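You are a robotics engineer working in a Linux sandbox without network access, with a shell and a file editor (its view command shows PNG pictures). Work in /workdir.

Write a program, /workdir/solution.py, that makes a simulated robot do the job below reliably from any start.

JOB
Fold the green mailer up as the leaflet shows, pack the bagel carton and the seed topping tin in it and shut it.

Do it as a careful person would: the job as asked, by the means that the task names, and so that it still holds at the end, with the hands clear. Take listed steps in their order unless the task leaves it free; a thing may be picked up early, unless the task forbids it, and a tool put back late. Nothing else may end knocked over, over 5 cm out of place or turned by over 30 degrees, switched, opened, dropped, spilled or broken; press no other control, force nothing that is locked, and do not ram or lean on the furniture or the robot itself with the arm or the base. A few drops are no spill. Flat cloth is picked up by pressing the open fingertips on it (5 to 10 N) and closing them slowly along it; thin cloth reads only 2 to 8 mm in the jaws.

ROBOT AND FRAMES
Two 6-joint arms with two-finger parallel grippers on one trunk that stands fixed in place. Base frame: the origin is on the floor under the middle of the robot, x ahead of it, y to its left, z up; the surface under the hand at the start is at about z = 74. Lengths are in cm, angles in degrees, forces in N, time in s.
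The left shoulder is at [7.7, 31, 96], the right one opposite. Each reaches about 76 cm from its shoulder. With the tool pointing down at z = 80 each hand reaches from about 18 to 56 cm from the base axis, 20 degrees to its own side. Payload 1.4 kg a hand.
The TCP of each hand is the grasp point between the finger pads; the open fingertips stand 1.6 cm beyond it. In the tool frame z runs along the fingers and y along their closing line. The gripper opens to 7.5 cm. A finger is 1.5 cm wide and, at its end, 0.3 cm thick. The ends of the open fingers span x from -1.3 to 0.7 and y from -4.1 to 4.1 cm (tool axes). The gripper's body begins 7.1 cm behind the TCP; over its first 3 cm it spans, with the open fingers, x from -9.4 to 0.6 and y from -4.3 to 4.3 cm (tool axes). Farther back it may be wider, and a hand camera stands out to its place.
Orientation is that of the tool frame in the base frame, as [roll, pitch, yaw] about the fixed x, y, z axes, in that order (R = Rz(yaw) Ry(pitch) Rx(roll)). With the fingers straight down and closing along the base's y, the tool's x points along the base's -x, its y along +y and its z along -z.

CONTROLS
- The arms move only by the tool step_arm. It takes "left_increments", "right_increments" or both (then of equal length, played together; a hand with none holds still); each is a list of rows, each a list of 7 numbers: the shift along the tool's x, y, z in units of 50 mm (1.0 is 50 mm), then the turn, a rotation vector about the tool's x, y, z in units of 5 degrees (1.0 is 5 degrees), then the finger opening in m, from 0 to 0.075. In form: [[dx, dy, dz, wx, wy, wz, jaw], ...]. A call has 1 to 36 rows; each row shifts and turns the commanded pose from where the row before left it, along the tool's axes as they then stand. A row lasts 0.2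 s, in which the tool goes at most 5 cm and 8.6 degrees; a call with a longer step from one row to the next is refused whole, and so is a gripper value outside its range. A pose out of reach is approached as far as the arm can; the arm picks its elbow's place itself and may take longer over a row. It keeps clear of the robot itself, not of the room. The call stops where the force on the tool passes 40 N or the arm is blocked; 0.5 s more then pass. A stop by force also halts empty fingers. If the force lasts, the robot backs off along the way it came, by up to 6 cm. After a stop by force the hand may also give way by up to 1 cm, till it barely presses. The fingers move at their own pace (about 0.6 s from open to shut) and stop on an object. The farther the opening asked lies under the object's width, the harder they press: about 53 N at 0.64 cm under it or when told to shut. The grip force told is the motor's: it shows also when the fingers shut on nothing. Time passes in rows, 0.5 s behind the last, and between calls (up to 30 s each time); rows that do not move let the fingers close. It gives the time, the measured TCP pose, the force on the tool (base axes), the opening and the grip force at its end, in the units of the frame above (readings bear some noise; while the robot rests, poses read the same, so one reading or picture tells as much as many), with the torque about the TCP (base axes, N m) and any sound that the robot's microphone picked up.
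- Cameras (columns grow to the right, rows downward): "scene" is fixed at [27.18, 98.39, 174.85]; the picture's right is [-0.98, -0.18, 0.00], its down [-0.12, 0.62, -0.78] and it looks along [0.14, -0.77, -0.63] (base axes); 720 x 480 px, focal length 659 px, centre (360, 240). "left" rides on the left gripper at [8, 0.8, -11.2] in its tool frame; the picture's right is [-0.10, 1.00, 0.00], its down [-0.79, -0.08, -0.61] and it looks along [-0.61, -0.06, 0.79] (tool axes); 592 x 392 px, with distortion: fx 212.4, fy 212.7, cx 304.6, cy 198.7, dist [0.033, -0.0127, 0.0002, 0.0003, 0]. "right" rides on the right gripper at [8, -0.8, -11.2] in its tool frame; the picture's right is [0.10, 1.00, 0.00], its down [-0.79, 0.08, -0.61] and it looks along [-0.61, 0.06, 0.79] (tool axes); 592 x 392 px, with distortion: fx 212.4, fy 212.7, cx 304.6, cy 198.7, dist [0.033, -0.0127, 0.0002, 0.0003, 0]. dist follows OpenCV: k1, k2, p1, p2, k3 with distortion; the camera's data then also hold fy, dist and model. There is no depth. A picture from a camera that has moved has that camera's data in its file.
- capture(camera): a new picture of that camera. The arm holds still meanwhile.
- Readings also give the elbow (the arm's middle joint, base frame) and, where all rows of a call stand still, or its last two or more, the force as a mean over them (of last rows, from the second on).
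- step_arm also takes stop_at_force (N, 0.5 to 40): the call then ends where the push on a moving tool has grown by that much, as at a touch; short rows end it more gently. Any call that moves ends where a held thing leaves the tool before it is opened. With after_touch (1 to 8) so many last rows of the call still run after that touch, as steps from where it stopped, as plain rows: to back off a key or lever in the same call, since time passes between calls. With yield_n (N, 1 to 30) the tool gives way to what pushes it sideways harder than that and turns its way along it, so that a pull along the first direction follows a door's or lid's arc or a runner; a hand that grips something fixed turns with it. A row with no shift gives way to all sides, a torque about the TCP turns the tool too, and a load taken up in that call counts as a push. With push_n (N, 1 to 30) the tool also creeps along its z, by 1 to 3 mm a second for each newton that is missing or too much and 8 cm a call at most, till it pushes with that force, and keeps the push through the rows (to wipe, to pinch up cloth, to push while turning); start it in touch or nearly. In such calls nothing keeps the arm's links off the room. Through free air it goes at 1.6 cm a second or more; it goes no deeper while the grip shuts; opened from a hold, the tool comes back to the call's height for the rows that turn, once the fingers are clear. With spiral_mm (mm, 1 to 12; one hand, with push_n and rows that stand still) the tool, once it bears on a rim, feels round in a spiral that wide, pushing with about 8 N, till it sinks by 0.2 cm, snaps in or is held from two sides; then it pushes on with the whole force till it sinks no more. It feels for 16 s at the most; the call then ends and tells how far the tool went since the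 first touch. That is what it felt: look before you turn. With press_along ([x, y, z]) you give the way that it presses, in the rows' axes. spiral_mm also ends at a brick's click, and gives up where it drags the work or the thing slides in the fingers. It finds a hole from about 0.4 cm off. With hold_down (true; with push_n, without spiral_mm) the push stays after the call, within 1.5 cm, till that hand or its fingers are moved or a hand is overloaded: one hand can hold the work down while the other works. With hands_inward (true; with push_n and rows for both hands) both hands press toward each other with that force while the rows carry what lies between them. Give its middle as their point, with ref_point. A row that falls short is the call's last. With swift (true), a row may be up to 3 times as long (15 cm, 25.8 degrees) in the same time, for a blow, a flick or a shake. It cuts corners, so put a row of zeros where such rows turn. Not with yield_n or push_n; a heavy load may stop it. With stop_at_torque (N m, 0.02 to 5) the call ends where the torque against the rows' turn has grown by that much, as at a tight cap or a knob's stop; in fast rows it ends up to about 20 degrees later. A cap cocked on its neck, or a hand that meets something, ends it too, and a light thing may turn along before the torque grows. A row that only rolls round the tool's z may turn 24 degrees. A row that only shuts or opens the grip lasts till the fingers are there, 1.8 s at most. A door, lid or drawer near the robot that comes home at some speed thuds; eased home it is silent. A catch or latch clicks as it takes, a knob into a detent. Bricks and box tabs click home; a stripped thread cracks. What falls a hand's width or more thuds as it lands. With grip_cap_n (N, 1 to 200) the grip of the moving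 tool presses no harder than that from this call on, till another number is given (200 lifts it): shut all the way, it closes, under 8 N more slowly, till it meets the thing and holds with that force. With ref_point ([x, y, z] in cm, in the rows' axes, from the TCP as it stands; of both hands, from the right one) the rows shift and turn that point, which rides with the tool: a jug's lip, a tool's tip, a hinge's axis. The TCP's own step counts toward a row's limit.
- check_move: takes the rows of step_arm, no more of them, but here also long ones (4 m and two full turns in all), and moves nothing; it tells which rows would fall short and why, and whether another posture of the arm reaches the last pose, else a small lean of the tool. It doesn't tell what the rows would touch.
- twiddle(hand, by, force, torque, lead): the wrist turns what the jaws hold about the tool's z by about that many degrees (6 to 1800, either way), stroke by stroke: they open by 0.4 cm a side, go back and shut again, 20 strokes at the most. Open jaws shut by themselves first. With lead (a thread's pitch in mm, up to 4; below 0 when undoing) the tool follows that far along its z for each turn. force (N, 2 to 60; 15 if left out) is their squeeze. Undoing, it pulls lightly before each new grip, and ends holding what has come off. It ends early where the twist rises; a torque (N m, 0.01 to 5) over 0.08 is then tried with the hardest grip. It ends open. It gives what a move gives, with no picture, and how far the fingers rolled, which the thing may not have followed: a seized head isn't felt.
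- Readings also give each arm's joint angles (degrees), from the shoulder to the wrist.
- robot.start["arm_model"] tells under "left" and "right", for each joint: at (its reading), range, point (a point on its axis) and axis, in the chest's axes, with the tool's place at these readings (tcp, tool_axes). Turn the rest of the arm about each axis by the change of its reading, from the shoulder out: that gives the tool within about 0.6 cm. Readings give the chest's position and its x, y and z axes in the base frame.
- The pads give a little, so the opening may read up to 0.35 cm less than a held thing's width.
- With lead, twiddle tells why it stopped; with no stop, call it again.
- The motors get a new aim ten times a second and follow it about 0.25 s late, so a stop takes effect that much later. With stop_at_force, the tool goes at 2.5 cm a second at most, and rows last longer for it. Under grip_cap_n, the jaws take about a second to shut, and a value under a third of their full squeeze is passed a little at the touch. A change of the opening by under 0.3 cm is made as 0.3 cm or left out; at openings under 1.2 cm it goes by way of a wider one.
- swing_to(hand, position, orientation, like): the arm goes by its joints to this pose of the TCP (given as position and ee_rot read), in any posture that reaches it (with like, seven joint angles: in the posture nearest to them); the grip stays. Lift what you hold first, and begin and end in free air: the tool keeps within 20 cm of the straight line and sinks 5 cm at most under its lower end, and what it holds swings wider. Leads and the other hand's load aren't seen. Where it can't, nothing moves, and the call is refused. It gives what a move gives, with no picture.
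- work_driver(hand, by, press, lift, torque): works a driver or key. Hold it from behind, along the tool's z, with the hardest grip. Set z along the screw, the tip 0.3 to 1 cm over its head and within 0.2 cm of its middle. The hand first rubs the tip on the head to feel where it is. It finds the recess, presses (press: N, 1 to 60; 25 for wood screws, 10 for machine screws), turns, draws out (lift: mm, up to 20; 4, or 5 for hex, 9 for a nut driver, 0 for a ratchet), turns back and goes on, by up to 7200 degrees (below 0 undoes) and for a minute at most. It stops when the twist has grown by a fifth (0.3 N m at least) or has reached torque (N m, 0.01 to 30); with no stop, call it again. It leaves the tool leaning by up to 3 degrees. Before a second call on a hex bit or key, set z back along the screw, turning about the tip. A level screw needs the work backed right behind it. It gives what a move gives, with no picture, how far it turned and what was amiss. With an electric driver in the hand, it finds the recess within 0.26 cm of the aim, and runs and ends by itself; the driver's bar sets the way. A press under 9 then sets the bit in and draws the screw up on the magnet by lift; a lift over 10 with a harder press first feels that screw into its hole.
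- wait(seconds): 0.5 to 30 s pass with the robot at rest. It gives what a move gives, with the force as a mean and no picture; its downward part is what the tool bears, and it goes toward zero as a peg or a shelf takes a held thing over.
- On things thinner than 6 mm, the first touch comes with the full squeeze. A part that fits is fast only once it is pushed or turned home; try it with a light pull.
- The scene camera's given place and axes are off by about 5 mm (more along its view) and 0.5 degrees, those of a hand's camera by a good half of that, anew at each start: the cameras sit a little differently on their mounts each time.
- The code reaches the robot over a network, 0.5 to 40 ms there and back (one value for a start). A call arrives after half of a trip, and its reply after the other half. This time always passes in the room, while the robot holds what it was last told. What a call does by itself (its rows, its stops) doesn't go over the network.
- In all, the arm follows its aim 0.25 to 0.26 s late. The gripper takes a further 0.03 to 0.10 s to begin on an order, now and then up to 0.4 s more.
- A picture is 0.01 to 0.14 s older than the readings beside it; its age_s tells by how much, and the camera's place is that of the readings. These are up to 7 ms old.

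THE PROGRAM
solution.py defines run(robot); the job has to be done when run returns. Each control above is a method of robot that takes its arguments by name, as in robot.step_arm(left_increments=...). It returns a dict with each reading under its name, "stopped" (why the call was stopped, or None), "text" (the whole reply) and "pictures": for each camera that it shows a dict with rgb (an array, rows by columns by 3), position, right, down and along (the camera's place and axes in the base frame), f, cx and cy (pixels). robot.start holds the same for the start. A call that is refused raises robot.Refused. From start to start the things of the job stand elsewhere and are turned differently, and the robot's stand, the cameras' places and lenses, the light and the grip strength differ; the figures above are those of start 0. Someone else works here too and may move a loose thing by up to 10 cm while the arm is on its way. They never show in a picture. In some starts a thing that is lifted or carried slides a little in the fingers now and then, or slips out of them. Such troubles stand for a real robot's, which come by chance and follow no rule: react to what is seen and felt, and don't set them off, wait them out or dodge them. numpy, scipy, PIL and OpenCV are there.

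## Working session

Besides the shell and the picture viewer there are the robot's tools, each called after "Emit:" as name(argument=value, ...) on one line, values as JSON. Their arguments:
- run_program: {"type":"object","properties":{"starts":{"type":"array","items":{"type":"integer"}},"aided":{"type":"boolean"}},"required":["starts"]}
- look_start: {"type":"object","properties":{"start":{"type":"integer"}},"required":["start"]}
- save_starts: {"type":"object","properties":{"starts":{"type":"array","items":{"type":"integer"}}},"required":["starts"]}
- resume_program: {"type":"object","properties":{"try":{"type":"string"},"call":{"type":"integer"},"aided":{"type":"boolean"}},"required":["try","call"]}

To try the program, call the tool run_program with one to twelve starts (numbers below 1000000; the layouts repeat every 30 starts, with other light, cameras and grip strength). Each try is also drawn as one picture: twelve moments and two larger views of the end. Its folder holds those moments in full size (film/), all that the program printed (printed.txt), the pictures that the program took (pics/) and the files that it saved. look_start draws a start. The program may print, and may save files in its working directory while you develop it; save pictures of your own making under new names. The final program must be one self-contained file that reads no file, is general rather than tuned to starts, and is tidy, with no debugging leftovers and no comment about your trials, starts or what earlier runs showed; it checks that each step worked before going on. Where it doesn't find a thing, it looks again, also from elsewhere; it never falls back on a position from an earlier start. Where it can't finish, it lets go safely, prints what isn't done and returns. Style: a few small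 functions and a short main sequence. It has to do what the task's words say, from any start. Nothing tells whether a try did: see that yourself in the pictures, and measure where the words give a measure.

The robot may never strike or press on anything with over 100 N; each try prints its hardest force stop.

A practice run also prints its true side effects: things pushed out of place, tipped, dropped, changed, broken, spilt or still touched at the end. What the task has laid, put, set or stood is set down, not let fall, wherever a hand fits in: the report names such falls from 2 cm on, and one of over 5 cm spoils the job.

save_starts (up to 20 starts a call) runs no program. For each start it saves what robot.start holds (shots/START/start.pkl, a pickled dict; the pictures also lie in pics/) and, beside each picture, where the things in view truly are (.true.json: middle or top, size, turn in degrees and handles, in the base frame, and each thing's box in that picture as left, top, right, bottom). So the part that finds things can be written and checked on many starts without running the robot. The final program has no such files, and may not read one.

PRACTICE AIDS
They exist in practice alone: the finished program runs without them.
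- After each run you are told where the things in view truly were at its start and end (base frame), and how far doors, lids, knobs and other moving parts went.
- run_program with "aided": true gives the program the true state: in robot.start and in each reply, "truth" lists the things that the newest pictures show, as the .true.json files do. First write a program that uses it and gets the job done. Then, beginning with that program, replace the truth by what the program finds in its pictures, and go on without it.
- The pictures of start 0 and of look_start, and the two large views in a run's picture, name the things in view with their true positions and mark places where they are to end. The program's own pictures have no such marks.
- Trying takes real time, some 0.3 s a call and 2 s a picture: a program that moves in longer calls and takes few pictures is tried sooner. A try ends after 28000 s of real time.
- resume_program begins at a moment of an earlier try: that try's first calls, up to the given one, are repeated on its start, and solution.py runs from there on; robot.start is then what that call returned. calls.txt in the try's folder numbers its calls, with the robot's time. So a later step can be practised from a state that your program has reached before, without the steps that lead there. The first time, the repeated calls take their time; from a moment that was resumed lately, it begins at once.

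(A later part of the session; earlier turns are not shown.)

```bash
            h.log.clear(); h.quiet=name not in show; f()
            print('  %-6s guard %.1f phys %.1f low %.1f lim %.0f trunk %.1f lid %.1f wr %.1f'%(name,*np.min(h.log,0)))
'''
open('/workdir/dry.py','w').write(s)
EOF
python3 dry.py none 35,0,-90 39,0,-90 43,0,-90 2>&1 | cut -c1-150
```

```text
False 0.131 0.052 0.93 0.10 (0, 'left')
False 0.133 0.051 0.95 0.10 (9, 'scene')
False 0.133 0.057 0.99 0.12 (7, 'scene')
False 0.134 0.049 0.94 0.12 (14, 'scene')
0.0 [np.float64(0.49), np.float64(0.5), np.float64(0.56), np.float64(0.57), np.float64(0.64), np.float64(0.68), np.float64(0.77), np.float64(0.77), np
000_left.json
000_left.png
000_right.json
000_right.png
000_scene.json
POSE 35,0,-90
  lbe    guard 5.5 phys 2.5 low 3.4 lim 39 trunk 10.9 lid -12.7 wr -3.9
  rbe    guard 5.4 phys 2.5 low 3.4 lim 39 trunk 10.9 lid -12.7 wr -4.0
  front  guard 3.9 phys 1.4 low 3.9 lim 33 trunk -2.2 lid -11.2 wr -3.2
  rfe    guard 3.8 phys 1.9 low 5.7 lim 29 trunk 3.8 lid 2.5 wr 2.6
  lfe    guard 3.8 phys 1.9 low 5.7 lim 29 trunk 3.8 lid 2.5 wr 2.4
  back   guard 6.5 phys 8.9 low 2.4 lim 27 trunk 3.5 lid -12.0 wr -3.2
  right  guard -0.1 phys 1.6 low 2.2 lim 20 trunk -0.4 lid 0.9 wr 3.0
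  left   guard 3.7 phys 6.4 low 2.4 lim 20 trunk -0.4 lid 0.9 wr 3.0
  wings  guard 9.4 phys 8.0 low 9.5 lim 20 trunk 10.4 lid -7.8 wr 6.2
  shut   guard 3.8 phys 4.5 low 9.3 lim 25 trunk 4.7 lid -7.0 wr 4.5
POSE 39,0,-90
  lbe    guard 5.7 phys 2.5 low 3.4 lim 32 trunk 15.0 lid -12.7 wr -3.8
  rbe    guard 5.5 phys 2.5 low 3.4 lim 32 trunk 15.0 lid -12.7 wr -3.9
  front  guard 3.9 phys 1.5 low 3.9 lim 27 trunk 1.5 lid -11.2 wr -3.1
  rfe    guard 3.8 phys 1.9 low 5.7 lim 38 trunk 8.4 lid 2.5 wr 2.5
  lfe    guard 3.8 phys 1.9 low 5.7 lim 38 trunk 8.4 lid 2.5 wr 2.3
  back   guard 6.5 phys 9.0 low 2.4 lim 20 trunk 7.0 lid -12.0 wr -3.2
  right  guard 0.4 phys 1.9 low 2.2 lim 29 trunk 4.1 lid 0.9 wr 2.9
  left   guard 4.2 phys 6.7 low 2.4 lim 29 trunk 4.1 lid 0.9 wr 2.8
  wings  guard 9.4 phys 8.0 low 9.5 lim 21 trunk 14.7 lid -7.8 wr 6.3
  shut   guard 3.8 phys 4.5 low 9.3 lim 18 trunk 8.3 lid -7.0 wr 4.6
POSE 43,0,-90
  lbe    guard 5.8 phys 2.5 low 3.4 lim 22 trunk 19.1 lid -12.7 wr -3.7
  rbe    guard 5.6 phys 2.5 low 3.4 lim 22 trunk 19.7 lid -12.7 wr -3.7
  front  guard 3.9 phys 1.5 low 3.9 lim 16 trunk 5.1 lid -11.2 wr -3.0
  rfe    guard 3.8 phys 1.9 low 5.7 lim 44 trunk 13.4 lid 2.5 wr 2.5
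  lfe    guard 3.8 phys 1.9 low 5.7 lim 44 trunk 13.4 lid 2.5 wr 2.2
MISS right 3.5 at [51.66 -9.   79.55] q [23.42 87.98  4.   85.96 91.99 23.33]
MISS right 26.7 at [51.66 -9.   76.95] q [ 23.43 116.     4.    86.    91.98  23.22]
MISS right 3.9 at [ 39.65 -14.18  59.01] q [ 23.63 116.     4.    86.    92.37  23.47]
MISS right 7.8 at [ 41.58 -13.32  62.07] q [ 23.83 116.     4.    86.    92.8   23.69]
MISS right 11.7 at [ 43.51 -12.45  65.12] q [ 24.03 116.     4.    86.    93.27  23.89]
MISS right 15.6 at [ 45.44 -11.59  68.18] q [ 24.23 116.     4.    86.    93.77  24.05]
MISS right 19.5 at [ 47.38 -10.73  71.23] q [ 24.43 116.     4.    86.    94.31  24.19]
MISS right 23.4 at [49.31 -9.86 74.29] q [ 24.63 116.     4.    86.    94.88  24.29]
MISS right 27.3 at [51.24 -9.   77.34] q [ 24.82 116.     4.    86.    95.48  24.35]
MISS right 27.7 at [50.88 -9.   77.57] q [ 25.95 116.     4.    86.    98.11  25.26]
MISS right 28.1 at [50.52 -9.   77.81] q [ 27.2  116.     4.    86.   101.07  26.11]
MISS right 28.4 at [50.12 -9.   77.96] q [ 28.58 116.     4.    86.   104.29  26.94]
MISS right 28.7 at [49.72 -9.   78.11] q [ 30.08 116.     4.    86.   107.81  27.73]
MISS right 28.9 at [49.33 -9.   78.18] q [ 31.63 116.     4.    86.   111.42  28.39]
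MISS right 29.0 at [48.94 -9.   78.24] q [ 33.27 116.     4.    86.   115.27  28.98]
MISS right 28.9 at [48.94 -9.   78.24] q [ 33.8  116.     4.    86.   116.83  28.61]
MISS right 3.2 at [ 39.72 -14.77  59.43] q [ 34.03 116.     4.    86.   116.64  28.9 ]
MISS right 6.4 at [ 40.31 -14.13  62.04] q [ 34.27 116.     4.    86.   116.5   29.22]
MISS right 9.5 at [ 40.9  -13.49  64.66] q [ 34.51 116.     4.    86.   116.42  29.56]
MISS right 12.7 at [ 41.48 -12.85  67.28] q [ 34.76 116.     4.    86.   116.4   29.91]
MISS right 15.8 at [ 42.07 -12.21  69.9 ] q [ 35.02 116.     4.    86.   116.43  30.28]
MISS right 18.9 at [ 42.66 -11.57  72.52] q [ 35.29 116.     4.    86.   116.52  30.66]
MISS right 22.0 at [ 43.24 -10.92  75.14] q [ 35.58 116.     4.    86.   116.68  31.05]
MISS right 25.1 at [ 43.83 -10.28  77.76] q [ 35.88 116.     4.    86.   116.91  31.45]
MISS right 28.2 at [44.41 -9.64 80.38] q [ 36.2  116.     4.    86.   117.22  31.85]
MISS right 31.2 at [45. -9. 83.] q [ 36.55 116.     4.    86.   117.61  32.26]
MISS right 31.2 at [ 44.29 -10.29  83.43] q [ 36.21 116.     4.    86.   117.23  27.31]
MISS right 31.4 at [ 43.57 -11.57  83.86] q [ 35.23 116.     4.    86.   115.39  20.51]
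MISS right 31.6 at [ 42.86 -12.86  84.29] q [ 33.84 116.     4.    86.   112.55  13.2 ]
MISS right 31.9 at [ 42.14 -14.14  84.71] q [ 32.2  116.     4.    86.   109.21   5.81]
MISS right 32.3 at [ 41.43 -15.43  85.14] q [ 30.39 116.     4.    86.   105.67  -1.58]
MISS right 32.6 at [ 40.71 -16.71  85.57] q [ 28.49 116.     4.    86.   102.12  -8.97]
MISS right 33.0 at [ 40. -18.  86.] q [ 26.52 116.     4.    86.    98.7  -16.4 ]
  back   guard -1.5 phys 4.3 low -17.4 lim -0 trunk 12.0 lid -12.0 wr -2.9
MISS right 2.2 at [ 39.49 -18.51  58.26] q [ 23.59 116.     4.    86.    95.06 -16.  ]
MISS right 4.5 at [ 39.78 -19.07  60.07] q [ 20.59 116.     4.    86.    91.27 -15.62]
MISS right 6.6 at [ 40.07 -19.63  61.88] q [ 17.52 116.     4.    86.    87.34 -15.28]
MISS right 8.6 at [ 40.36 -20.19  63.69] q [ 14.42 116.     4.    86.    83.29 -14.94]
MISS right 10.5 at [ 40.66 -20.75  65.5 ] q [ 11.29 116.     4.    86.    79.12 -14.6 ]
MISS right 12.3 at [ 40.95 -21.31  67.32] q [  8.13 116.     4.    86.    74.82 -14.24]
MISS right 14.0 at [ 41.24 -21.87  69.13] q [  4.96 116.     4.    86.    70.37 -13.84]
MISS right 15.5 at [ 41.54 -22.42  70.94] q [  1.79 116.     4.    86.    65.78 -13.37]
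MISS right 16.9 at [ 41.83 -22.98  72.75] q [ -1.37 116.     4.    86.    61.04 -12.8 ]
MISS right 18.2 at [ 42.12 -23.54  74.56] q [ -4.5  116.     4.    86.    56.18 -12.09]
MISS right 19.4 at [ 42.41 -24.1   76.38] q [ -7.56 116.     4.    86.    51.22 -11.18]
MISS right 20.4 at [ 42.71 -24.66  78.19] q [-10.53 116.     4.    86.    46.17 -10.  ]
MISS right 21.4 at [ 43.   -25.22  80.  ] q [-13.36 116.     4.    86.    41.08  -8.49]
MISS right 19.0 at [ 43.   -24.97  77.5 ] q [-13.97 116.     4.    86.    39.66  -7.27]
MISS right 17.0 at [ 43.   -24.72  75.  ] q [-13.86 116.     4.    86.    39.43  -6.13]
MISS right 2.8 at [ 45.24 -25.22  63.93] q [-13.55 116.     4.    86.    39.35  -5.68]
MISS right 5.7 at [ 44.79 -24.82  66.08] q [-13.21 116.     4.    86.    39.33  -5.16]
MISS right 8.5 at [ 44.34 -24.42  68.24] q [-12.85 116.     4.    86.    39.38  -4.61]
MISS right 11.4 at [ 43.89 -24.02  70.39] q [-12.47 116.     4.    86.    39.5   -4.  ]
MISS right 14.2 at [ 43.45 -23.62  72.55] q [-12.05 116.     4.    86.    39.71  -3.34]
MISS right 17.1 at [ 43.   -23.22  74.7 ] q [-11.59 116.     4.    86.    40.01  -2.63]
MISS right 17.3 at [ 43.   -21.62  74.7 ] q [ -9.75 116.     4.    86.    40.14  -0.09]
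MISS right 18.1 at [ 43.   -21.65  75.6 ] q [ -9.14 116.     4.    86.    40.69   0.64]
MISS right 1.7 at [ 45.02 -22.19  63.25] q [ -9.06 116.     4.    86.    40.71   0.71]
MISS right 3.5 at [ 44.82 -22.08  64.63] q [ -8.97 116.     4.    86.    40.73   0.79]
MISS right 5.3 at [ 44.62 -21.97  66.01] q [ -8.88 116.     4.    86.    40.75   0.88]
MISS right 7.0 at [ 44.41 -21.85  67.39] q [ -8.78 116.     4.    86.    40.79   0.97]
MISS right 8.8 at [ 44.21 -21.74  68.77] q [ -8.68 116.     4.    86.    40.83   1.07]
MISS right 10.6 at [ 44.01 -21.63  70.15] q [ -8.57 116.     4.    86.    40.88   1.18]
MISS right 12.3 at [ 43.81 -21.52  71.53] q [ -8.46 116.     4.    86.    40.94   1.3 ]
MISS right 14.1 at [ 43.61 -21.4   72.91] q [ -8.34 116.     4.    86.    41.02   1.43]
MISS right 15.8 at [ 43.4  -21.29  74.29] q [ -8.22 116.     4.    86.    41.11   1.57]
MISS right 17.6 at [ 43.2  -21.18  75.67] q [ -8.08 116.     4.    86.    41.22   1.72]
MISS right 19.4 at [ 43.   -21.07  77.05] q [ -7.94 116.     4.    86.    41.36   1.88]
MISS right 20.4 at [ 43.   -20.49  78.29] q [ -7.3  116.     4.    86.    41.37   2.54]
MISS right 21.5 at [ 43.   -19.92  79.52] q [ -6.49 116.     4.    86.    41.49   3.43]
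MISS right 22.6 at [ 43.   -19.04  80.72] q [ -5.32 116.     4.    86.    41.69   4.82]
MISS right 23.7 at [ 43.   -18.16  81.92] q [ -4.   116.     4.    86.    42.04   6.41]
MISS right 25.0 at [ 43.   -17.26  82.56] q [ -2.21 116.     4.    86.    44.16   9.71]
MISS right 26.5 at [ 43.   -16.36  83.2 ] q [ -0.1  116.     4.    86.    47.28  13.32]
MISS right 28.0 at [ 43.   -15.47  83.84] q [  2.29 116.     4.    86.    51.04  16.87]
MISS right 29.0 at [ 43.   -14.8   83.96] q [  5.17 116.     4.    86.    56.29  19.24]
MISS right 30.0 at [ 43.   -14.14  84.09] q [  8.31 116.     4.    86.    62.01  21.05]
MISS right 30.4 at [ 43.   -13.92  83.95] q [ 10.67 116.     4.    86.    66.55  21.95]
MISS right 30.7 at [ 43.   -13.7   83.81] q [ 12.6  116.     4.    86.    70.31  22.55]
MISS right 30.9 at [ 43.   -13.48  83.67] q [ 14.31 116.     4.    86.    73.62  23.08]
MISS right 31.3 at [ 43.   -12.36  83.75] q [ 16.68 116.     4.    86.    76.69  24.42]
MISS right 31.6 at [ 43.   -11.24  83.83] q [ 19.37 116.     4.    86.    80.    26.16]
MISS right 1.0 at [ 37.9  -13.34  57.39] q [ 19.51 116.     4.    86.    80.16  26.3 ]
MISS right 2.1 at [ 38.07 -13.24  58.26] q [ 19.65 116.     4.    86.    80.34  26.44]
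MISS right 3.1 at [ 38.24 -13.13  59.13] q [ 19.8  116.     4.    86.    80.52  26.58]
MISS right 4.2 at [ 38.41 -13.02  59.99] q [ 19.94 116.     4.    86.    80.71  26.72]
MISS right 5.3 at [ 38.58 -12.91  60.86] q [ 20.09 116.     4.    86.    80.91  26.87]
MISS right 6.3 at [ 38.75 -12.8   61.73] q [ 20.25 116.     4.    86.    81.13  27.01]
MISS right 7.4 at [ 38.92 -12.69  62.6 ] q [ 20.41 116.     4.    86.    81.35  27.15]
MISS right 8.4 at [ 39.09 -12.58  63.47] q [ 20.57 116.     4.    86.    81.58  27.3 ]
MISS right 9.5 at [ 39.26 -12.47  64.34] q [ 20.73 116.     4.    86.    81.82  27.44]
MISS right 10.6 at [ 39.43 -12.36  65.2 ] q [ 20.9  116.     4.    86.    82.07  27.58]
MISS right 11.6 at [ 39.6  -12.25  66.07] q [ 21.07 116.     4.    86.    82.33  27.72]
MISS right 12.7 at [ 39.77 -12.14  66.94] q [ 21.24 116.     4.    86.    82.61  27.87]
MISS right 13.7 at [ 39.94 -12.03  67.81] q [ 21.42 116.     4.    86.    82.89  28.01]
MISS right 14.8 at [ 40.11 -11.93  68.68] q [ 21.61 116.     4.    86.    83.19  28.15]
MISS right 15.8 at [ 40.28 -11.82  69.55] q [ 21.8  116.     4.    86.    83.5   28.29]
MISS right 16.8 at [ 40.45 -11.71  70.41] q [ 21.99 116.     4.    86.    83.83  28.43]
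MISS right 17.9 at [ 40.62 -11.6   71.28] q [ 22.19 116.     4.    86.    84.17  28.57]
MISS right 18.9 at [ 40.79 -11.49  72.15] q [ 22.39 116.     4.    86.    84.52  28.71]
MISS right 20.0 at [ 40.96 -11.38  73.02] q [ 22.6  116.     4.    86.    84.89  28.85]
MISS right 21.0 at [ 41.13 -11.27  73.89] q [ 22.81 116.     4.    86.    85.27  28.98]
MISS right 22.0 at [ 41.3  -11.16  74.76] q [ 23.04 116.     4.    86.    85.68  29.11]
MISS right 23.1 at [ 41.47 -11.05  75.62] q [ 23.26 116.     4.    86.    86.1   29.24]
MISS right 24.1 at [ 41.64 -10.94  76.49] q [ 23.5  116.     4.    86.    86.53  29.37]
MISS right 25.1 at [ 41.81 -10.83  77.36] q [ 23.74 116.     4.    86.    86.99  29.5 ]
MISS right 26.2 at [ 41.98 -10.72  78.23] q [ 23.98 116.     4.    86.    87.46  29.62]
MISS right 27.2 at [ 42.15 -10.61  79.1 ] q [ 24.24 116.     4.    86.    87.96  29.74]
MISS right 28.2 at [ 42.32 -10.51  79.97] q [ 24.5  116.     4.    86.    88.48  29.85]
MISS right 29.3 at [ 42.49 -10.4   80.84] q [ 24.77 116.     4.    86.    89.02  29.96]
MISS right 30.3 at [ 42.66 -10.29  81.7 ] q [ 25.05 116.     4.    86.    89.58  30.06]
MISS right 31.3 at [ 42.83 -10.18  82.57] q [ 25.34 116.     4.    86.    90.16  30.16]
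MISS right 32.3 at [ 43.   -10.07  83.44] q [ 25.64 116.     4.    86.    90.77  30.26]
MISS right 32.0 at [43.   -9.49 83.05] q [ 26.8  116.     4.    86.    92.35  30.98]
MISS right 31.6 at [43.   -8.92 82.66] q [ 28.39 116.     4.    86.    94.63  31.93]
MISS right 31.1 at [43.   -8.54 82.1 ] q [ 30.   116.     4.    86.    97.3   32.76]
MISS right 30.5 at [43.   -8.17 81.53] q [ 31.57 116.     4.    86.   100.03  33.49]
MISS right 29.8 at [43.   -8.04 80.81] q [ 32.61 116.     4.    86.   102.07  33.81]
MISS right 29.1 at [43.   -7.91 80.09] q [ 33.41 116.     4.    86.   103.64  34.01]
MISS right 28.5 at [43.   -7.95 79.31] q [ 33.68 116.     4.    86.   104.35  33.91]
MISS right 27.8 at [43.   -7.99 78.54] q [ 33.74 116.     4.    86.   104.6   33.77]
MISS right 27.2 at [43.   -7.96 77.92] q [ 34.19 116.     4.    86.   105.58  33.91]
MISS right 26.5 at [43.   -7.92 77.3 ] q [ 34.8  116.     4.    86.   106.93  34.1 ]
MISS right 26.0 at [43.   -8.16 76.89] q [ 35.24 116.     4.    86.   108.41  34.06]
MISS right 25.5 at [43.   -8.39 76.48] q [ 35.6  116.     4.    86.   109.82  33.92]
MISS right 24.9 at [43.   -8.86 76.16] q [ 35.87 116.     4.    86.   111.48  33.64]
MISS right 24.7 at [43.   -9.33 76.01] q [ 35.57 116.     4.    86.   111.92  33.01]
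MISS right 3.2 at [ 38.25 -12.52  58.73] q [ 35.6  116.     4.    86.   111.9   33.02]
MISS right 6.3 at [ 38.93 -12.01  61.25] q [ 35.62 116.     4.    86.   111.89  33.03]
MISS right 9.5 at [ 39.6  -11.51  63.78] q [ 35.65 116.     4.    86.   111.88  33.04]
MISS right 12.6 at [ 40.28 -11.01  66.3 ] q [ 35.67 116.     4.    86.   111.87  33.05]
MISS right 15.8 at [ 40.96 -10.51  68.83] q [ 35.7  116.     4.    86.   111.88  33.05]
MISS right 18.9 at [ 41.64 -10.    71.35] q [ 35.72 116.     4.    86.   111.88  33.06]
MISS right 22.0 at [42.32 -9.5  73.88] q [ 35.74 116.     4.    86.   111.89  33.06]
MISS right 25.1 at [43.  -9.  76.4] q [ 35.76 116.     4.    86.   111.9   33.05]
MISS right 25.1 at [43.  -9.  76.4] q [ 35.76 116.     4.    86.   111.9   33.05]
MISS right 3.6 at [ 38.08 -12.35  59.26] q [ 35.5  116.     4.    86.   110.91  32.83]
MISS right 7.2 at [ 38.65 -11.79  62.31] q [ 35.22 116.     4.    86.   109.87  32.64]
MISS right 10.9 at [ 39.22 -11.23  65.37] q [ 34.93 116.     4.    86.   108.81  32.49]
MISS right 14.5 at [ 39.79 -10.67  68.43] q [ 34.62 116.     4.    86.   107.72  32.37]
MISS right 18.0 at [ 40.36 -10.12  71.49] q [ 34.29 116.     4.    86.   106.59  32.28]
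MISS right 21.6 at [40.93 -9.56 74.54] q [ 33.94 116.     4.    86.   105.41  32.23]
MISS right 25.1 at [41.5 -9.  77.6] q [ 33.57 116.     4.    86.   104.17  32.23]
MISS right 3.6 at [ 37.33 -11.79  58.94] q [ 33.56 116.     4.    86.   104.11  32.24]
MISS right 7.2 at [ 38.03 -11.33  62.05] q [ 33.54 116.     4.    86.   104.04  32.25]
MISS right 10.8 at [ 38.72 -10.86  65.16] q [ 33.52 116.     4.    86.   103.98  32.27]
MISS right 14.4 at [ 39.42 -10.4   68.27] q [ 33.5  116.     4.    86.   103.92  32.28]
MISS right 18.0 at [40.11 -9.93 71.38] q [ 33.49 116.     4.    86.   103.86  32.3 ]
< truncated lines 187-492 >
...37 116.     4.    86.    92.63 -57.25]
MISS right 7.2 at [39.69 -9.31 61.89] q [ 38.34 116.     4.    86.    92.68 -57.2 ]
MISS right 7.9 at [39.91 -9.18 62.54] q [ 38.31 116.     4.    86.    92.72 -57.14]
MISS right 8.6 at [40.13 -9.05 63.19] q [ 38.28 116.     4.    86.    92.77 -57.09]
MISS right 9.4 at [40.35 -8.92 63.84] q [ 38.24 116.     4.    86.    92.81 -57.03]
MISS right 10.1 at [40.57 -8.79 64.49] q [ 38.21 116.     4.    86.    92.86 -56.98]
MISS right 10.8 at [40.79 -8.66 65.14] q [ 38.18 116.     4.    86.    92.91 -56.92]
MISS right 11.5 at [41.01 -8.53 65.79] q [ 38.15 116.     4.    86.    92.95 -56.87]
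MISS right 12.2 at [41.23 -8.4  66.44] q [ 38.13 116.     4.    86.    93.   -56.82]
MISS right 13.0 at [41.45 -8.27 67.09] q [ 38.1  116.     4.    86.    93.05 -56.76]
MISS right 13.7 at [41.67 -8.14 67.74] q [ 38.07 116.     4.    86.    93.1  -56.71]
MISS right 14.4 at [41.89 -8.01 68.39] q [ 38.04 116.     4.    86.    93.14 -56.65]
MISS right 15.1 at [42.11 -7.88 69.04] q [ 38.01 116.     4.    86.    93.19 -56.6 ]
MISS right 15.8 at [42.33 -7.75 69.69] q [ 37.99 116.     4.    86.    93.24 -56.54]
MISS right 16.6 at [42.56 -7.62 70.34] q [ 37.96 116.     4.    86.    93.29 -56.49]
MISS right 17.3 at [42.78 -7.49 70.99] q [ 37.93 116.     4.    86.    93.34 -56.44]
MISS right 18.0 at [43.   -7.36 71.64] q [ 37.91 116.     4.    86.    93.39 -56.38]
MISS right 18.7 at [43.22 -7.22 72.29] q [ 37.88 116.     4.    86.    93.44 -56.33]
MISS right 19.4 at [43.44 -7.09 72.94] q [ 37.86 116.     4.    86.    93.49 -56.27]
MISS right 20.1 at [43.66 -6.96 73.59] q [ 37.83 116.     4.    86.    93.54 -56.22]
MISS right 20.9 at [43.88 -6.83 74.24] q [ 37.81 116.     4.    86.    93.59 -56.17]
MISS right 21.6 at [44.1  -6.7  74.89] q [ 37.79 116.     4.    86.    93.65 -56.11]
MISS right 22.3 at [44.32 -6.57 75.54] q [ 37.76 116.     4.    86.    93.7  -56.06]
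MISS right 23.0 at [44.54 -6.44 76.19] q [ 37.74 116.     4.    86.    93.75 -56.01]
MISS right 23.7 at [44.76 -6.31 76.84] q [ 37.72 116.     4.    86.    93.8  -55.95]
MISS right 24.4 at [44.98 -6.18 77.49] q [ 37.7  116.     4.    86.    93.86 -55.9 ]
MISS right 25.2 at [45.2  -6.05 78.14] q [ 37.68 116.     4.    86.    93.91 -55.85]
MISS right 25.9 at [45.42 -5.92 78.79] q [ 37.66 116.     4.    86.    93.97 -55.79]
MISS right 26.6 at [45.64 -5.79 79.44] q [ 37.64 116.     4.    86.    94.02 -55.74]
MISS right 27.3 at [45.86 -5.66 80.1 ] q [ 37.62 116.     4.    86.    94.08 -55.69]
MISS right 28.0 at [46.08 -5.53 80.75] q [ 37.6  116.     4.    86.    94.14 -55.63]
MISS right 28.7 at [46.3 -5.4 81.4] q [ 37.58 116.     4.    86.    94.19 -55.58]
MISS right 29.4 at [46.52 -5.27 82.05] q [ 37.56 116.     4.    86.    94.25 -55.53]
MISS right 30.2 at [46.74 -5.13 82.7 ] q [ 37.54 116.     4.    86.    94.31 -55.47]
MISS right 30.9 at [46.96 -5.   83.35] q [ 37.52 116.     4.    86.    94.37 -55.42]
MISS right 31.6 at [47.18 -4.87 84.  ] q [ 37.51 116.     4.    86.    94.43 -55.37]
MISS right 32.3 at [47.4  -4.74 84.65] q [ 37.49 116.     4.    86.    94.49 -55.32]
MISS right 33.0 at [47.62 -4.61 85.3 ] q [ 37.47 116.     4.    86.    94.55 -55.26]
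MISS right 33.7 at [47.84 -4.48 85.95] q [ 37.46 116.     4.    86.    94.61 -55.21]
MISS right 34.4 at [48.06 -4.35 86.6 ] q [ 37.44 116.     4.    86.    94.68 -55.16]
MISS right 35.1 at [48.28 -4.22 87.25] q [ 37.43 116.     4.    86.    94.74 -55.1 ]
MISS right 35.8 at [48.5  -4.09 87.9 ] q [ 37.41 116.     4.    86.    94.8  -55.05]
MISS right 36.5 at [48.72 -3.96 88.55] q [ 37.4  116.     4.    86.    94.87 -55.  ]
MISS right 37.3 at [48.94 -3.83 89.2 ] q [ 37.38 116.     4.    86.    94.93 -54.95]
MISS right 38.0 at [49.17 -3.7  89.85] q [ 37.37 116.     4.    86.    95.   -54.9 ]
MISS right 38.7 at [49.39 -3.57 90.5 ] q [ 37.36 116.     4.    86.    95.07 -54.84]
MISS right 39.4 at [49.61 -3.44 91.15] q [ 37.34 116.     4.    86.    95.14 -54.79]
MISS right 40.1 at [49.83 -3.31 91.8 ] q [ 37.33 116.     4.    86.    95.2  -54.74]
MISS right 40.8 at [50.05 -3.18 92.45] q [ 37.32 116.     4.    86.    95.27 -54.69]
MISS right 41.5 at [50.27 -3.04 93.1 ] q [ 37.31 116.     4.    86.    95.34 -54.64]
MISS right 42.2 at [50.49 -2.91 93.75] q [ 37.3  116.     4.    86.    95.42 -54.59]
MISS right 42.9 at [50.71 -2.78 94.4 ] q [ 37.29 116.     4.    86.    95.49 -54.53]
MISS right 43.6 at [50.93 -2.65 95.05] q [ 37.28 116.     4.    86.    95.56 -54.48]
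MISS right 44.3 at [51.15 -2.52 95.7 ] q [ 37.27 116.     4.    86.    95.64 -54.43]
MISS right 45.0 at [51.37 -2.39 96.35] q [ 37.26 116.     4.    86.    95.71 -54.38]
MISS right 45.7 at [51.59 -2.26 97.  ] q [ 37.25 116.     4.    86.    95.79 -54.33]
MISS right 46.4 at [51.81 -2.13 97.65] q [ 37.24 116.     4.    86.    95.86 -54.28]
MISS right 47.1 at [52.03 -2.   98.3 ] q [ 37.23 116.     4.    86.    95.94 -54.23]
MISS right 46.7 at [52.32 -2.   97.73] q [ 37.07 116.     4.    86.    95.95 -54.43]
MISS right 46.3 at [52.6  -2.   97.16] q [ 36.87 116.     4.    86.    95.86 -54.69]
MISS right 45.9 at [52.89 -2.   96.59] q [ 36.66 116.     4.    86.    95.74 -54.94]
MISS right 45.5 at [53.17 -2.   96.02] q [ 36.44 116.     4.    86.    95.62 -55.19]
MISS right 45.1 at [52.75 -2.   95.67] q [ 36.49 116.     4.    86.    95.14 -55.06]
MISS right 44.6 at [52.33 -2.   95.32] q [ 36.6  116.     4.    86.    94.7  -54.83]
MISS right 44.2 at [51.91 -2.   94.97] q [ 36.72 116.     4.    86.    94.29 -54.57]
MISS right 43.8 at [51.49 -2.   94.62] q [ 36.85 116.     4.    86.    93.89 -54.33]
MISS right 43.4 at [50.84 -2.   94.47] q [ 37.16 116.     4.    86.    93.64 -53.89]
MISS right 43.1 at [50.18 -2.   94.32] q [ 37.51 116.     4.    86.    93.47 -53.43]
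MISS right 42.8 at [49.53 -2.   94.18] q [ 37.87 116.     4.    86.    93.32 -52.98]
MISS right 42.5 at [48.88 -2.   94.03] q [ 38.24 116.     4.    86.    93.17 -52.52]
MISS right 42.1 at [48.39 -2.   93.72] q [ 38.52 116.     4.    86.    93.01 -52.17]
MISS right 41.6 at [47.9  -2.   93.41] q [ 38.78 116.     4.    86.    92.81 -51.84]
MISS right 41.2 at [47.4 -2.  93.1] q [ 39.04 116.     4.    86.    92.6  -51.51]
MISS right 40.8 at [46.91 -2.   92.79] q [ 39.3  116.     4.    86.    92.38 -51.19]
MISS right 40.4 at [46.54 -2.   92.39] q [ 39.49 116.     4.    86.    92.16 -50.94]
MISS right 39.9 at [46.16 -2.   91.99] q [ 39.66 116.     4.    86.    91.91 -50.71]
MISS right 39.5 at [45.79 -2.   91.59] q [ 39.83 116.     4.    86.    91.64 -50.49]
MISS right 39.0 at [45.41 -2.   91.19] q [ 40.   116.     4.    86.    91.37 -50.27]
MISS right 38.5 at [45.07 -2.   90.77] q [ 40.37 116.     4.    86.    91.64 -49.87]
MISS right 38.1 at [44.73 -2.   90.35] q [ 40.79 116.     4.    86.    92.08 -49.47]
MISS right 37.6 at [44.39 -2.   89.93] q [ 41.22 116.     4.    86.    92.58 -49.08]
MISS right 37.1 at [44.05 -2.   89.51] q [ 41.67 116.     4.    86.    93.09 -48.68]
MISS right 36.6 at [43.71 -2.   89.08] q [ 42.23 116.     4.    86.    93.88 -48.19]
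MISS right 36.1 at [43.37 -2.   88.65] q [ 42.83 116.     4.    86.    94.79 -47.69]
MISS right 35.7 at [43.03 -2.   88.22] q [ 43.44 116.     4.    86.    95.74 -47.19]
MISS right 35.2 at [42.7  -2.   87.79] q [ 44.08 116.     4.    86.    96.72 -46.68]
MISS right 34.5 at [42.31 -2.   87.24] q [ 44.98 116.     4.    86.    98.28 -45.96]
MISS right 33.9 at [41.92 -2.   86.69] q [ 45.99 116.     4.    86.   100.11 -45.2 ]
MISS right 33.2 at [41.54 -2.   86.13] q [ 47.05 116.     4.    86.   102.07 -44.45]
MISS right 32.6 at [41.28 -2.   85.65] q [ 48.06 116.     4.    86.   104.12 -43.81]
MISS right 31.9 at [41.01 -2.   85.17] q [ 49.06 116.     4.    86.   106.19 -43.23]
MISS right 31.3 at [40.75 -2.   84.69] q [ 50.06 116.     4.    86.   108.29 -42.67]
MISS right 30.6 at [40.58 -2.   84.11] q [ 50.79 116.     4.    86.   109.83 -42.38]
MISS right 29.9 at [40.41 -2.   83.54] q [ 51.4  116.     4.    86.   111.1  -42.15]
MISS right 29.3 at [40.32 -2.   82.86] q [ 51.23 116.     4.    86.   110.38 -42.47]
MISS right 28.8 at [40.22 -2.   82.19] q [ 50.74 116.     4.    86.   108.82 -42.8 ]
MISS right 28.4 at [40.14 -2.   81.54] q [ 49.88 116.     4.    86.   106.32 -43.25]
MISS right 28.0 at [40.05 -2.   80.9 ] q [ 48.89 116.     4.    86.   103.52 -43.69]
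MISS right 1.1 at [35.51 -7.21 57.68] q [ 48.75 116.     4.    86.   102.92 -43.82]
MISS right 2.2 at [35.59 -7.01 58.65] q [ 48.6  116.     4.    86.   102.31 -43.95]
MISS right 3.3 at [35.66 -6.81 59.61] q [ 48.44 116.     4.    86.   101.7  -44.07]
MISS right 4.4 at [35.74 -6.61 60.57] q [ 48.29 116.     4.    86.   101.08 -44.19]
MISS right 5.6 at [35.81 -6.41 61.54] q [ 48.13 116.     4.    86.   100.46 -44.3 ]
MISS right 6.7 at [35.88 -6.2  62.5 ] q [ 47.97 116.     4.    86.    99.82 -44.41]
MISS right 7.8 at [35.96 -6.   63.47] q [ 47.8  116.     4.    86.    99.19 -44.51]
MISS right 8.9 at [36.03 -5.8  64.43] q [ 47.64 116.     4.    86.    98.54 -44.61]
MISS right 10.0 at [36.11 -5.6  65.39] q [ 47.47 116.     4.    86.    97.89 -44.71]
MISS right 11.1 at [36.18 -5.4  66.36] q [ 47.29 116.     4.    86.    97.24 -44.8 ]
MISS right 12.2 at [36.25 -5.2  67.32] q [ 47.12 116.     4.    86.    96.58 -44.89]
MISS right 13.3 at [36.33 -5.   68.28] q [ 46.94 116.     4.    86.    95.91 -44.97]
MISS right 14.4 at [36.4  -4.8  69.25] q [ 46.76 116.     4.    86.    95.24 -45.05]
MISS right 15.5 at [36.48 -4.6  70.21] q [ 46.58 116.     4.    86.    94.56 -45.13]
MISS right 16.6 at [36.55 -4.4  71.17] q [ 46.39 116.     4.    86.    93.87 -45.2 ]
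MISS right 17.7 at [36.63 -4.2  72.14] q [ 46.2  116.     4.    86.    93.18 -45.26]
MISS right 18.8 at [36.7 -4.  73.1] q [ 46.01 116.     4.    86.    92.48 -45.33]
MISS right 19.9 at [36.77 -3.8  74.06] q [ 45.81 116.     4.    86.    91.77 -45.39]
MISS right 21.0 at [36.85 -3.6  75.03] q [ 45.61 116.     4.    86.    91.05 -45.44]
MISS right 22.1 at [36.92 -3.4  75.99] q [ 45.41 116.     4.    86.    90.33 -45.49]
MISS right 23.1 at [37.   -3.2  76.95] q [ 45.21 116.     4.    86.    89.6  -45.54]
MISS right 24.2 at [37.07 -3.   77.92] q [ 45.   116.     4.    86.    88.86 -45.58]
MISS right 25.3 at [37.14 -2.8  78.88] q [ 44.79 116.     4.    86.    88.11 -45.62]
MISS right 26.3 at [37.22 -2.6  79.84] q [ 44.57 116.     4.    86.    87.35 -45.65]
MISS right 27.4 at [37.29 -2.4  80.81] q [ 44.36 116.     4.    86.    86.58 -45.67]
MISS right 28.4 at [37.37 -2.2  81.77] q [ 44.14 116.     4.    86.    85.8  -45.7 ]
MISS right 29.5 at [37.44 -2.   82.73] q [ 43.91 116.     4.    86.    85.01 -45.71]
MISS right 29.5 at [37.44 -2.   82.73] q [ 43.86 116.     4.    86.    84.83 -45.69]
MISS right 29.5 at [37.44 -2.   82.73] q [ 43.85 116.     4.    86.    84.79 -45.67]
MISS right 28.9 at [37.24 -2.   82.07] q [ 43.99 116.     4.    86.    84.77 -45.52]
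MISS right 28.1 at [37.08 -2.   81.25] q [ 44.15 116.     4.    86.    84.79 -45.37]
MISS right 27.2 at [37.   -2.   80.28] q [ 44.24 116.     4.    86.    84.83 -45.28]
MISS right 27.0 at [37.   -2.   80.13] q [ 44.27 116.     4.    86.    84.86 -45.26]
MISS right 1.0 at [32.94 -5.99 56.34] q [ 44.27 116.     4.    86.    84.86 -45.26]
MISS right 2.0 at [33.1  -5.83 57.3 ] q [ 44.27 116.     4.    86.    84.86 -45.26]
MISS right 3.1 at [33.25 -5.68 58.25] q [ 44.27 116.     4.    86.    84.86 -45.26]
MISS right 4.1 at [33.41 -5.53 59.2 ] q [ 44.27 116.     4.    86.    84.86 -45.26]
MISS right 5.2 at [33.56 -5.37 60.16] q [ 44.27 116.     4.    86.    84.86 -45.26]
MISS right 6.2 at [33.72 -5.22 61.11] q [ 44.27 116.     4.    86.    84.86 -45.26]
MISS right 7.3 at [33.88 -5.07 62.06] q [ 44.27 116.     4.    86.    84.86 -45.26]
MISS right 8.3 at [34.03 -4.91 63.02] q [ 44.27 116.     4.    86.    84.86 -45.26]
MISS right 9.3 at [34.19 -4.76 63.97] q [ 44.27 116.     4.    86.    84.86 -45.26]
MISS right 10.4 at [34.35 -4.61 64.92] q [ 44.27 116.     4.    86.    84.86 -45.25]
MISS right 11.4 at [34.5  -4.45 65.88] q [ 44.27 116.     4.    86.    84.86 -45.25]
MISS right 12.5 at [34.66 -4.3  66.83] q [ 44.27 116.     4.    86.    84.86 -45.25]
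MISS right 13.5 at [34.82 -4.15 67.78] q [ 44.27 116.     4.    86.    84.86 -45.25]
MISS right 14.5 at [34.97 -3.99 68.74] q [ 44.27 116.     4.    86.    84.86 -45.25]
MISS right 15.6 at [35.13 -3.84 69.69] q [ 44.27 116.     4.    86.    84.86 -45.25]
MISS right 16.6 at [35.28 -3.69 70.64] q [ 44.27 116.     4.    86.    84.86 -45.25]
MISS right 17.7 at [35.44 -3.53 71.6 ] q [ 44.27 116.     4.    86.    84.87 -45.25]
MISS right 18.7 at [35.6  -3.38 72.55] q [ 44.27 116.     4.    86.    84.87 -45.25]
MISS right 19.7 at [35.75 -3.23 73.5 ] q [ 44.27 116.     4.    86.    84.87 -45.25]
MISS right 20.8 at [35.91 -3.07 74.45] q [ 44.27 116.     4.    86.    84.87 -45.25]
MISS right 21.8 at [36.07 -2.92 75.41] q [ 44.27 116.     4.    86.    84.87 -45.25]
MISS right 22.8 at [36.22 -2.77 76.36] q [ 44.27 116.     4.    86.    84.87 -45.25]
MISS right 23.8 at [36.38 -2.61 77.31] q [ 44.27 116.     4.    86.    84.87 -45.25]
MISS right 24.9 at [36.54 -2.46 78.27] q [ 44.27 116.     4.    86.    84.87 -45.25]
MISS right 25.9 at [36.69 -2.31 79.22] q [ 44.27 116.     4.    86.    84.87 -45.25]
MISS right 26.9 at [36.85 -2.15 80.17] q [ 44.27 116.     4.    86.    84.87 -45.25]
MISS right 28.0 at [37.   -2.   81.13] q [ 44.27 116.     4.    86.    84.87 -45.25]
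MISS right 28.9 at [37.   -2.   82.13] q [ 44.27 116.     4.    86.    84.87 -45.24]
MISS right 29.8 at [37.   -2.   83.13] q [ 44.27 116.     4.    86.    84.87 -45.24]
MISS right 30.7 at [37.   -2.   84.13] q [ 44.27 116.     4.    86.    84.87 -45.23]
MISS right 31.7 at [37.   -2.   85.13] q [ 44.27 116.     4.    86.    84.87 -45.22]
MISS right 32.6 at [37.   -2.   86.13] q [ 44.27 116.     4.    86.    84.87 -45.21]
MISS right 33.6 at [37.   -2.   87.13] q [ 44.27 116.     4.    86.    84.87 -45.21]
MISS right 34.5 at [37.   -2.   88.13] q [ 44.27 116.     4.    86.    84.87 -45.2 ]
MISS right 0.9 at [32.78 -6.14 56.39] q [ 44.27 116.     4.    86.    84.87 -45.19]
MISS right 0.9 at [32.78 -6.14 56.39] q [ 44.27 116.     4.    86.    84.87 -45.19]
MISS right 3.9 at [33.69 -7.57 59.02] q [ 41.29 116.     4.    86.    84.45 -44.38]
MISS right 7.8 at [34.61 -9.   62.64] q [ 38.24 116.     4.    86.    83.88 -43.75]
MISS right 11.7 at [ 35.52 -10.43  66.26] q [ 35.19 116.     4.    86.    83.16 -43.29]
MISS right 15.5 at [ 36.43 -11.86  69.88] q [ 32.12 116.     4.    86.    82.28 -42.96]
MISS right 19.4 at [ 37.35 -13.29  73.51] q [ 28.99 116.     4.    86.    81.2  -42.76]
MISS right 23.2 at [ 38.26 -14.71  77.13] q [ 25.77 116.     4.    86.    79.89 -42.65]
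MISS right 27.0 at [ 39.17 -16.14  80.75] q [ 22.46 116.     4.    86.    78.31 -42.64]
MISS right 30.8 at [ 40.09 -17.57  84.38] q [ 19.06 116.     4.    86.    76.44 -42.69]
MISS right 34.5 at [ 41. -19.  88.] q [ 15.55 116.     4.    86.    74.25 -42.79]
  shut   guard -6.4 phys -0.3 low -18.1 lim -1 trunk 17.7 lid -2.5 wr -1.5
```

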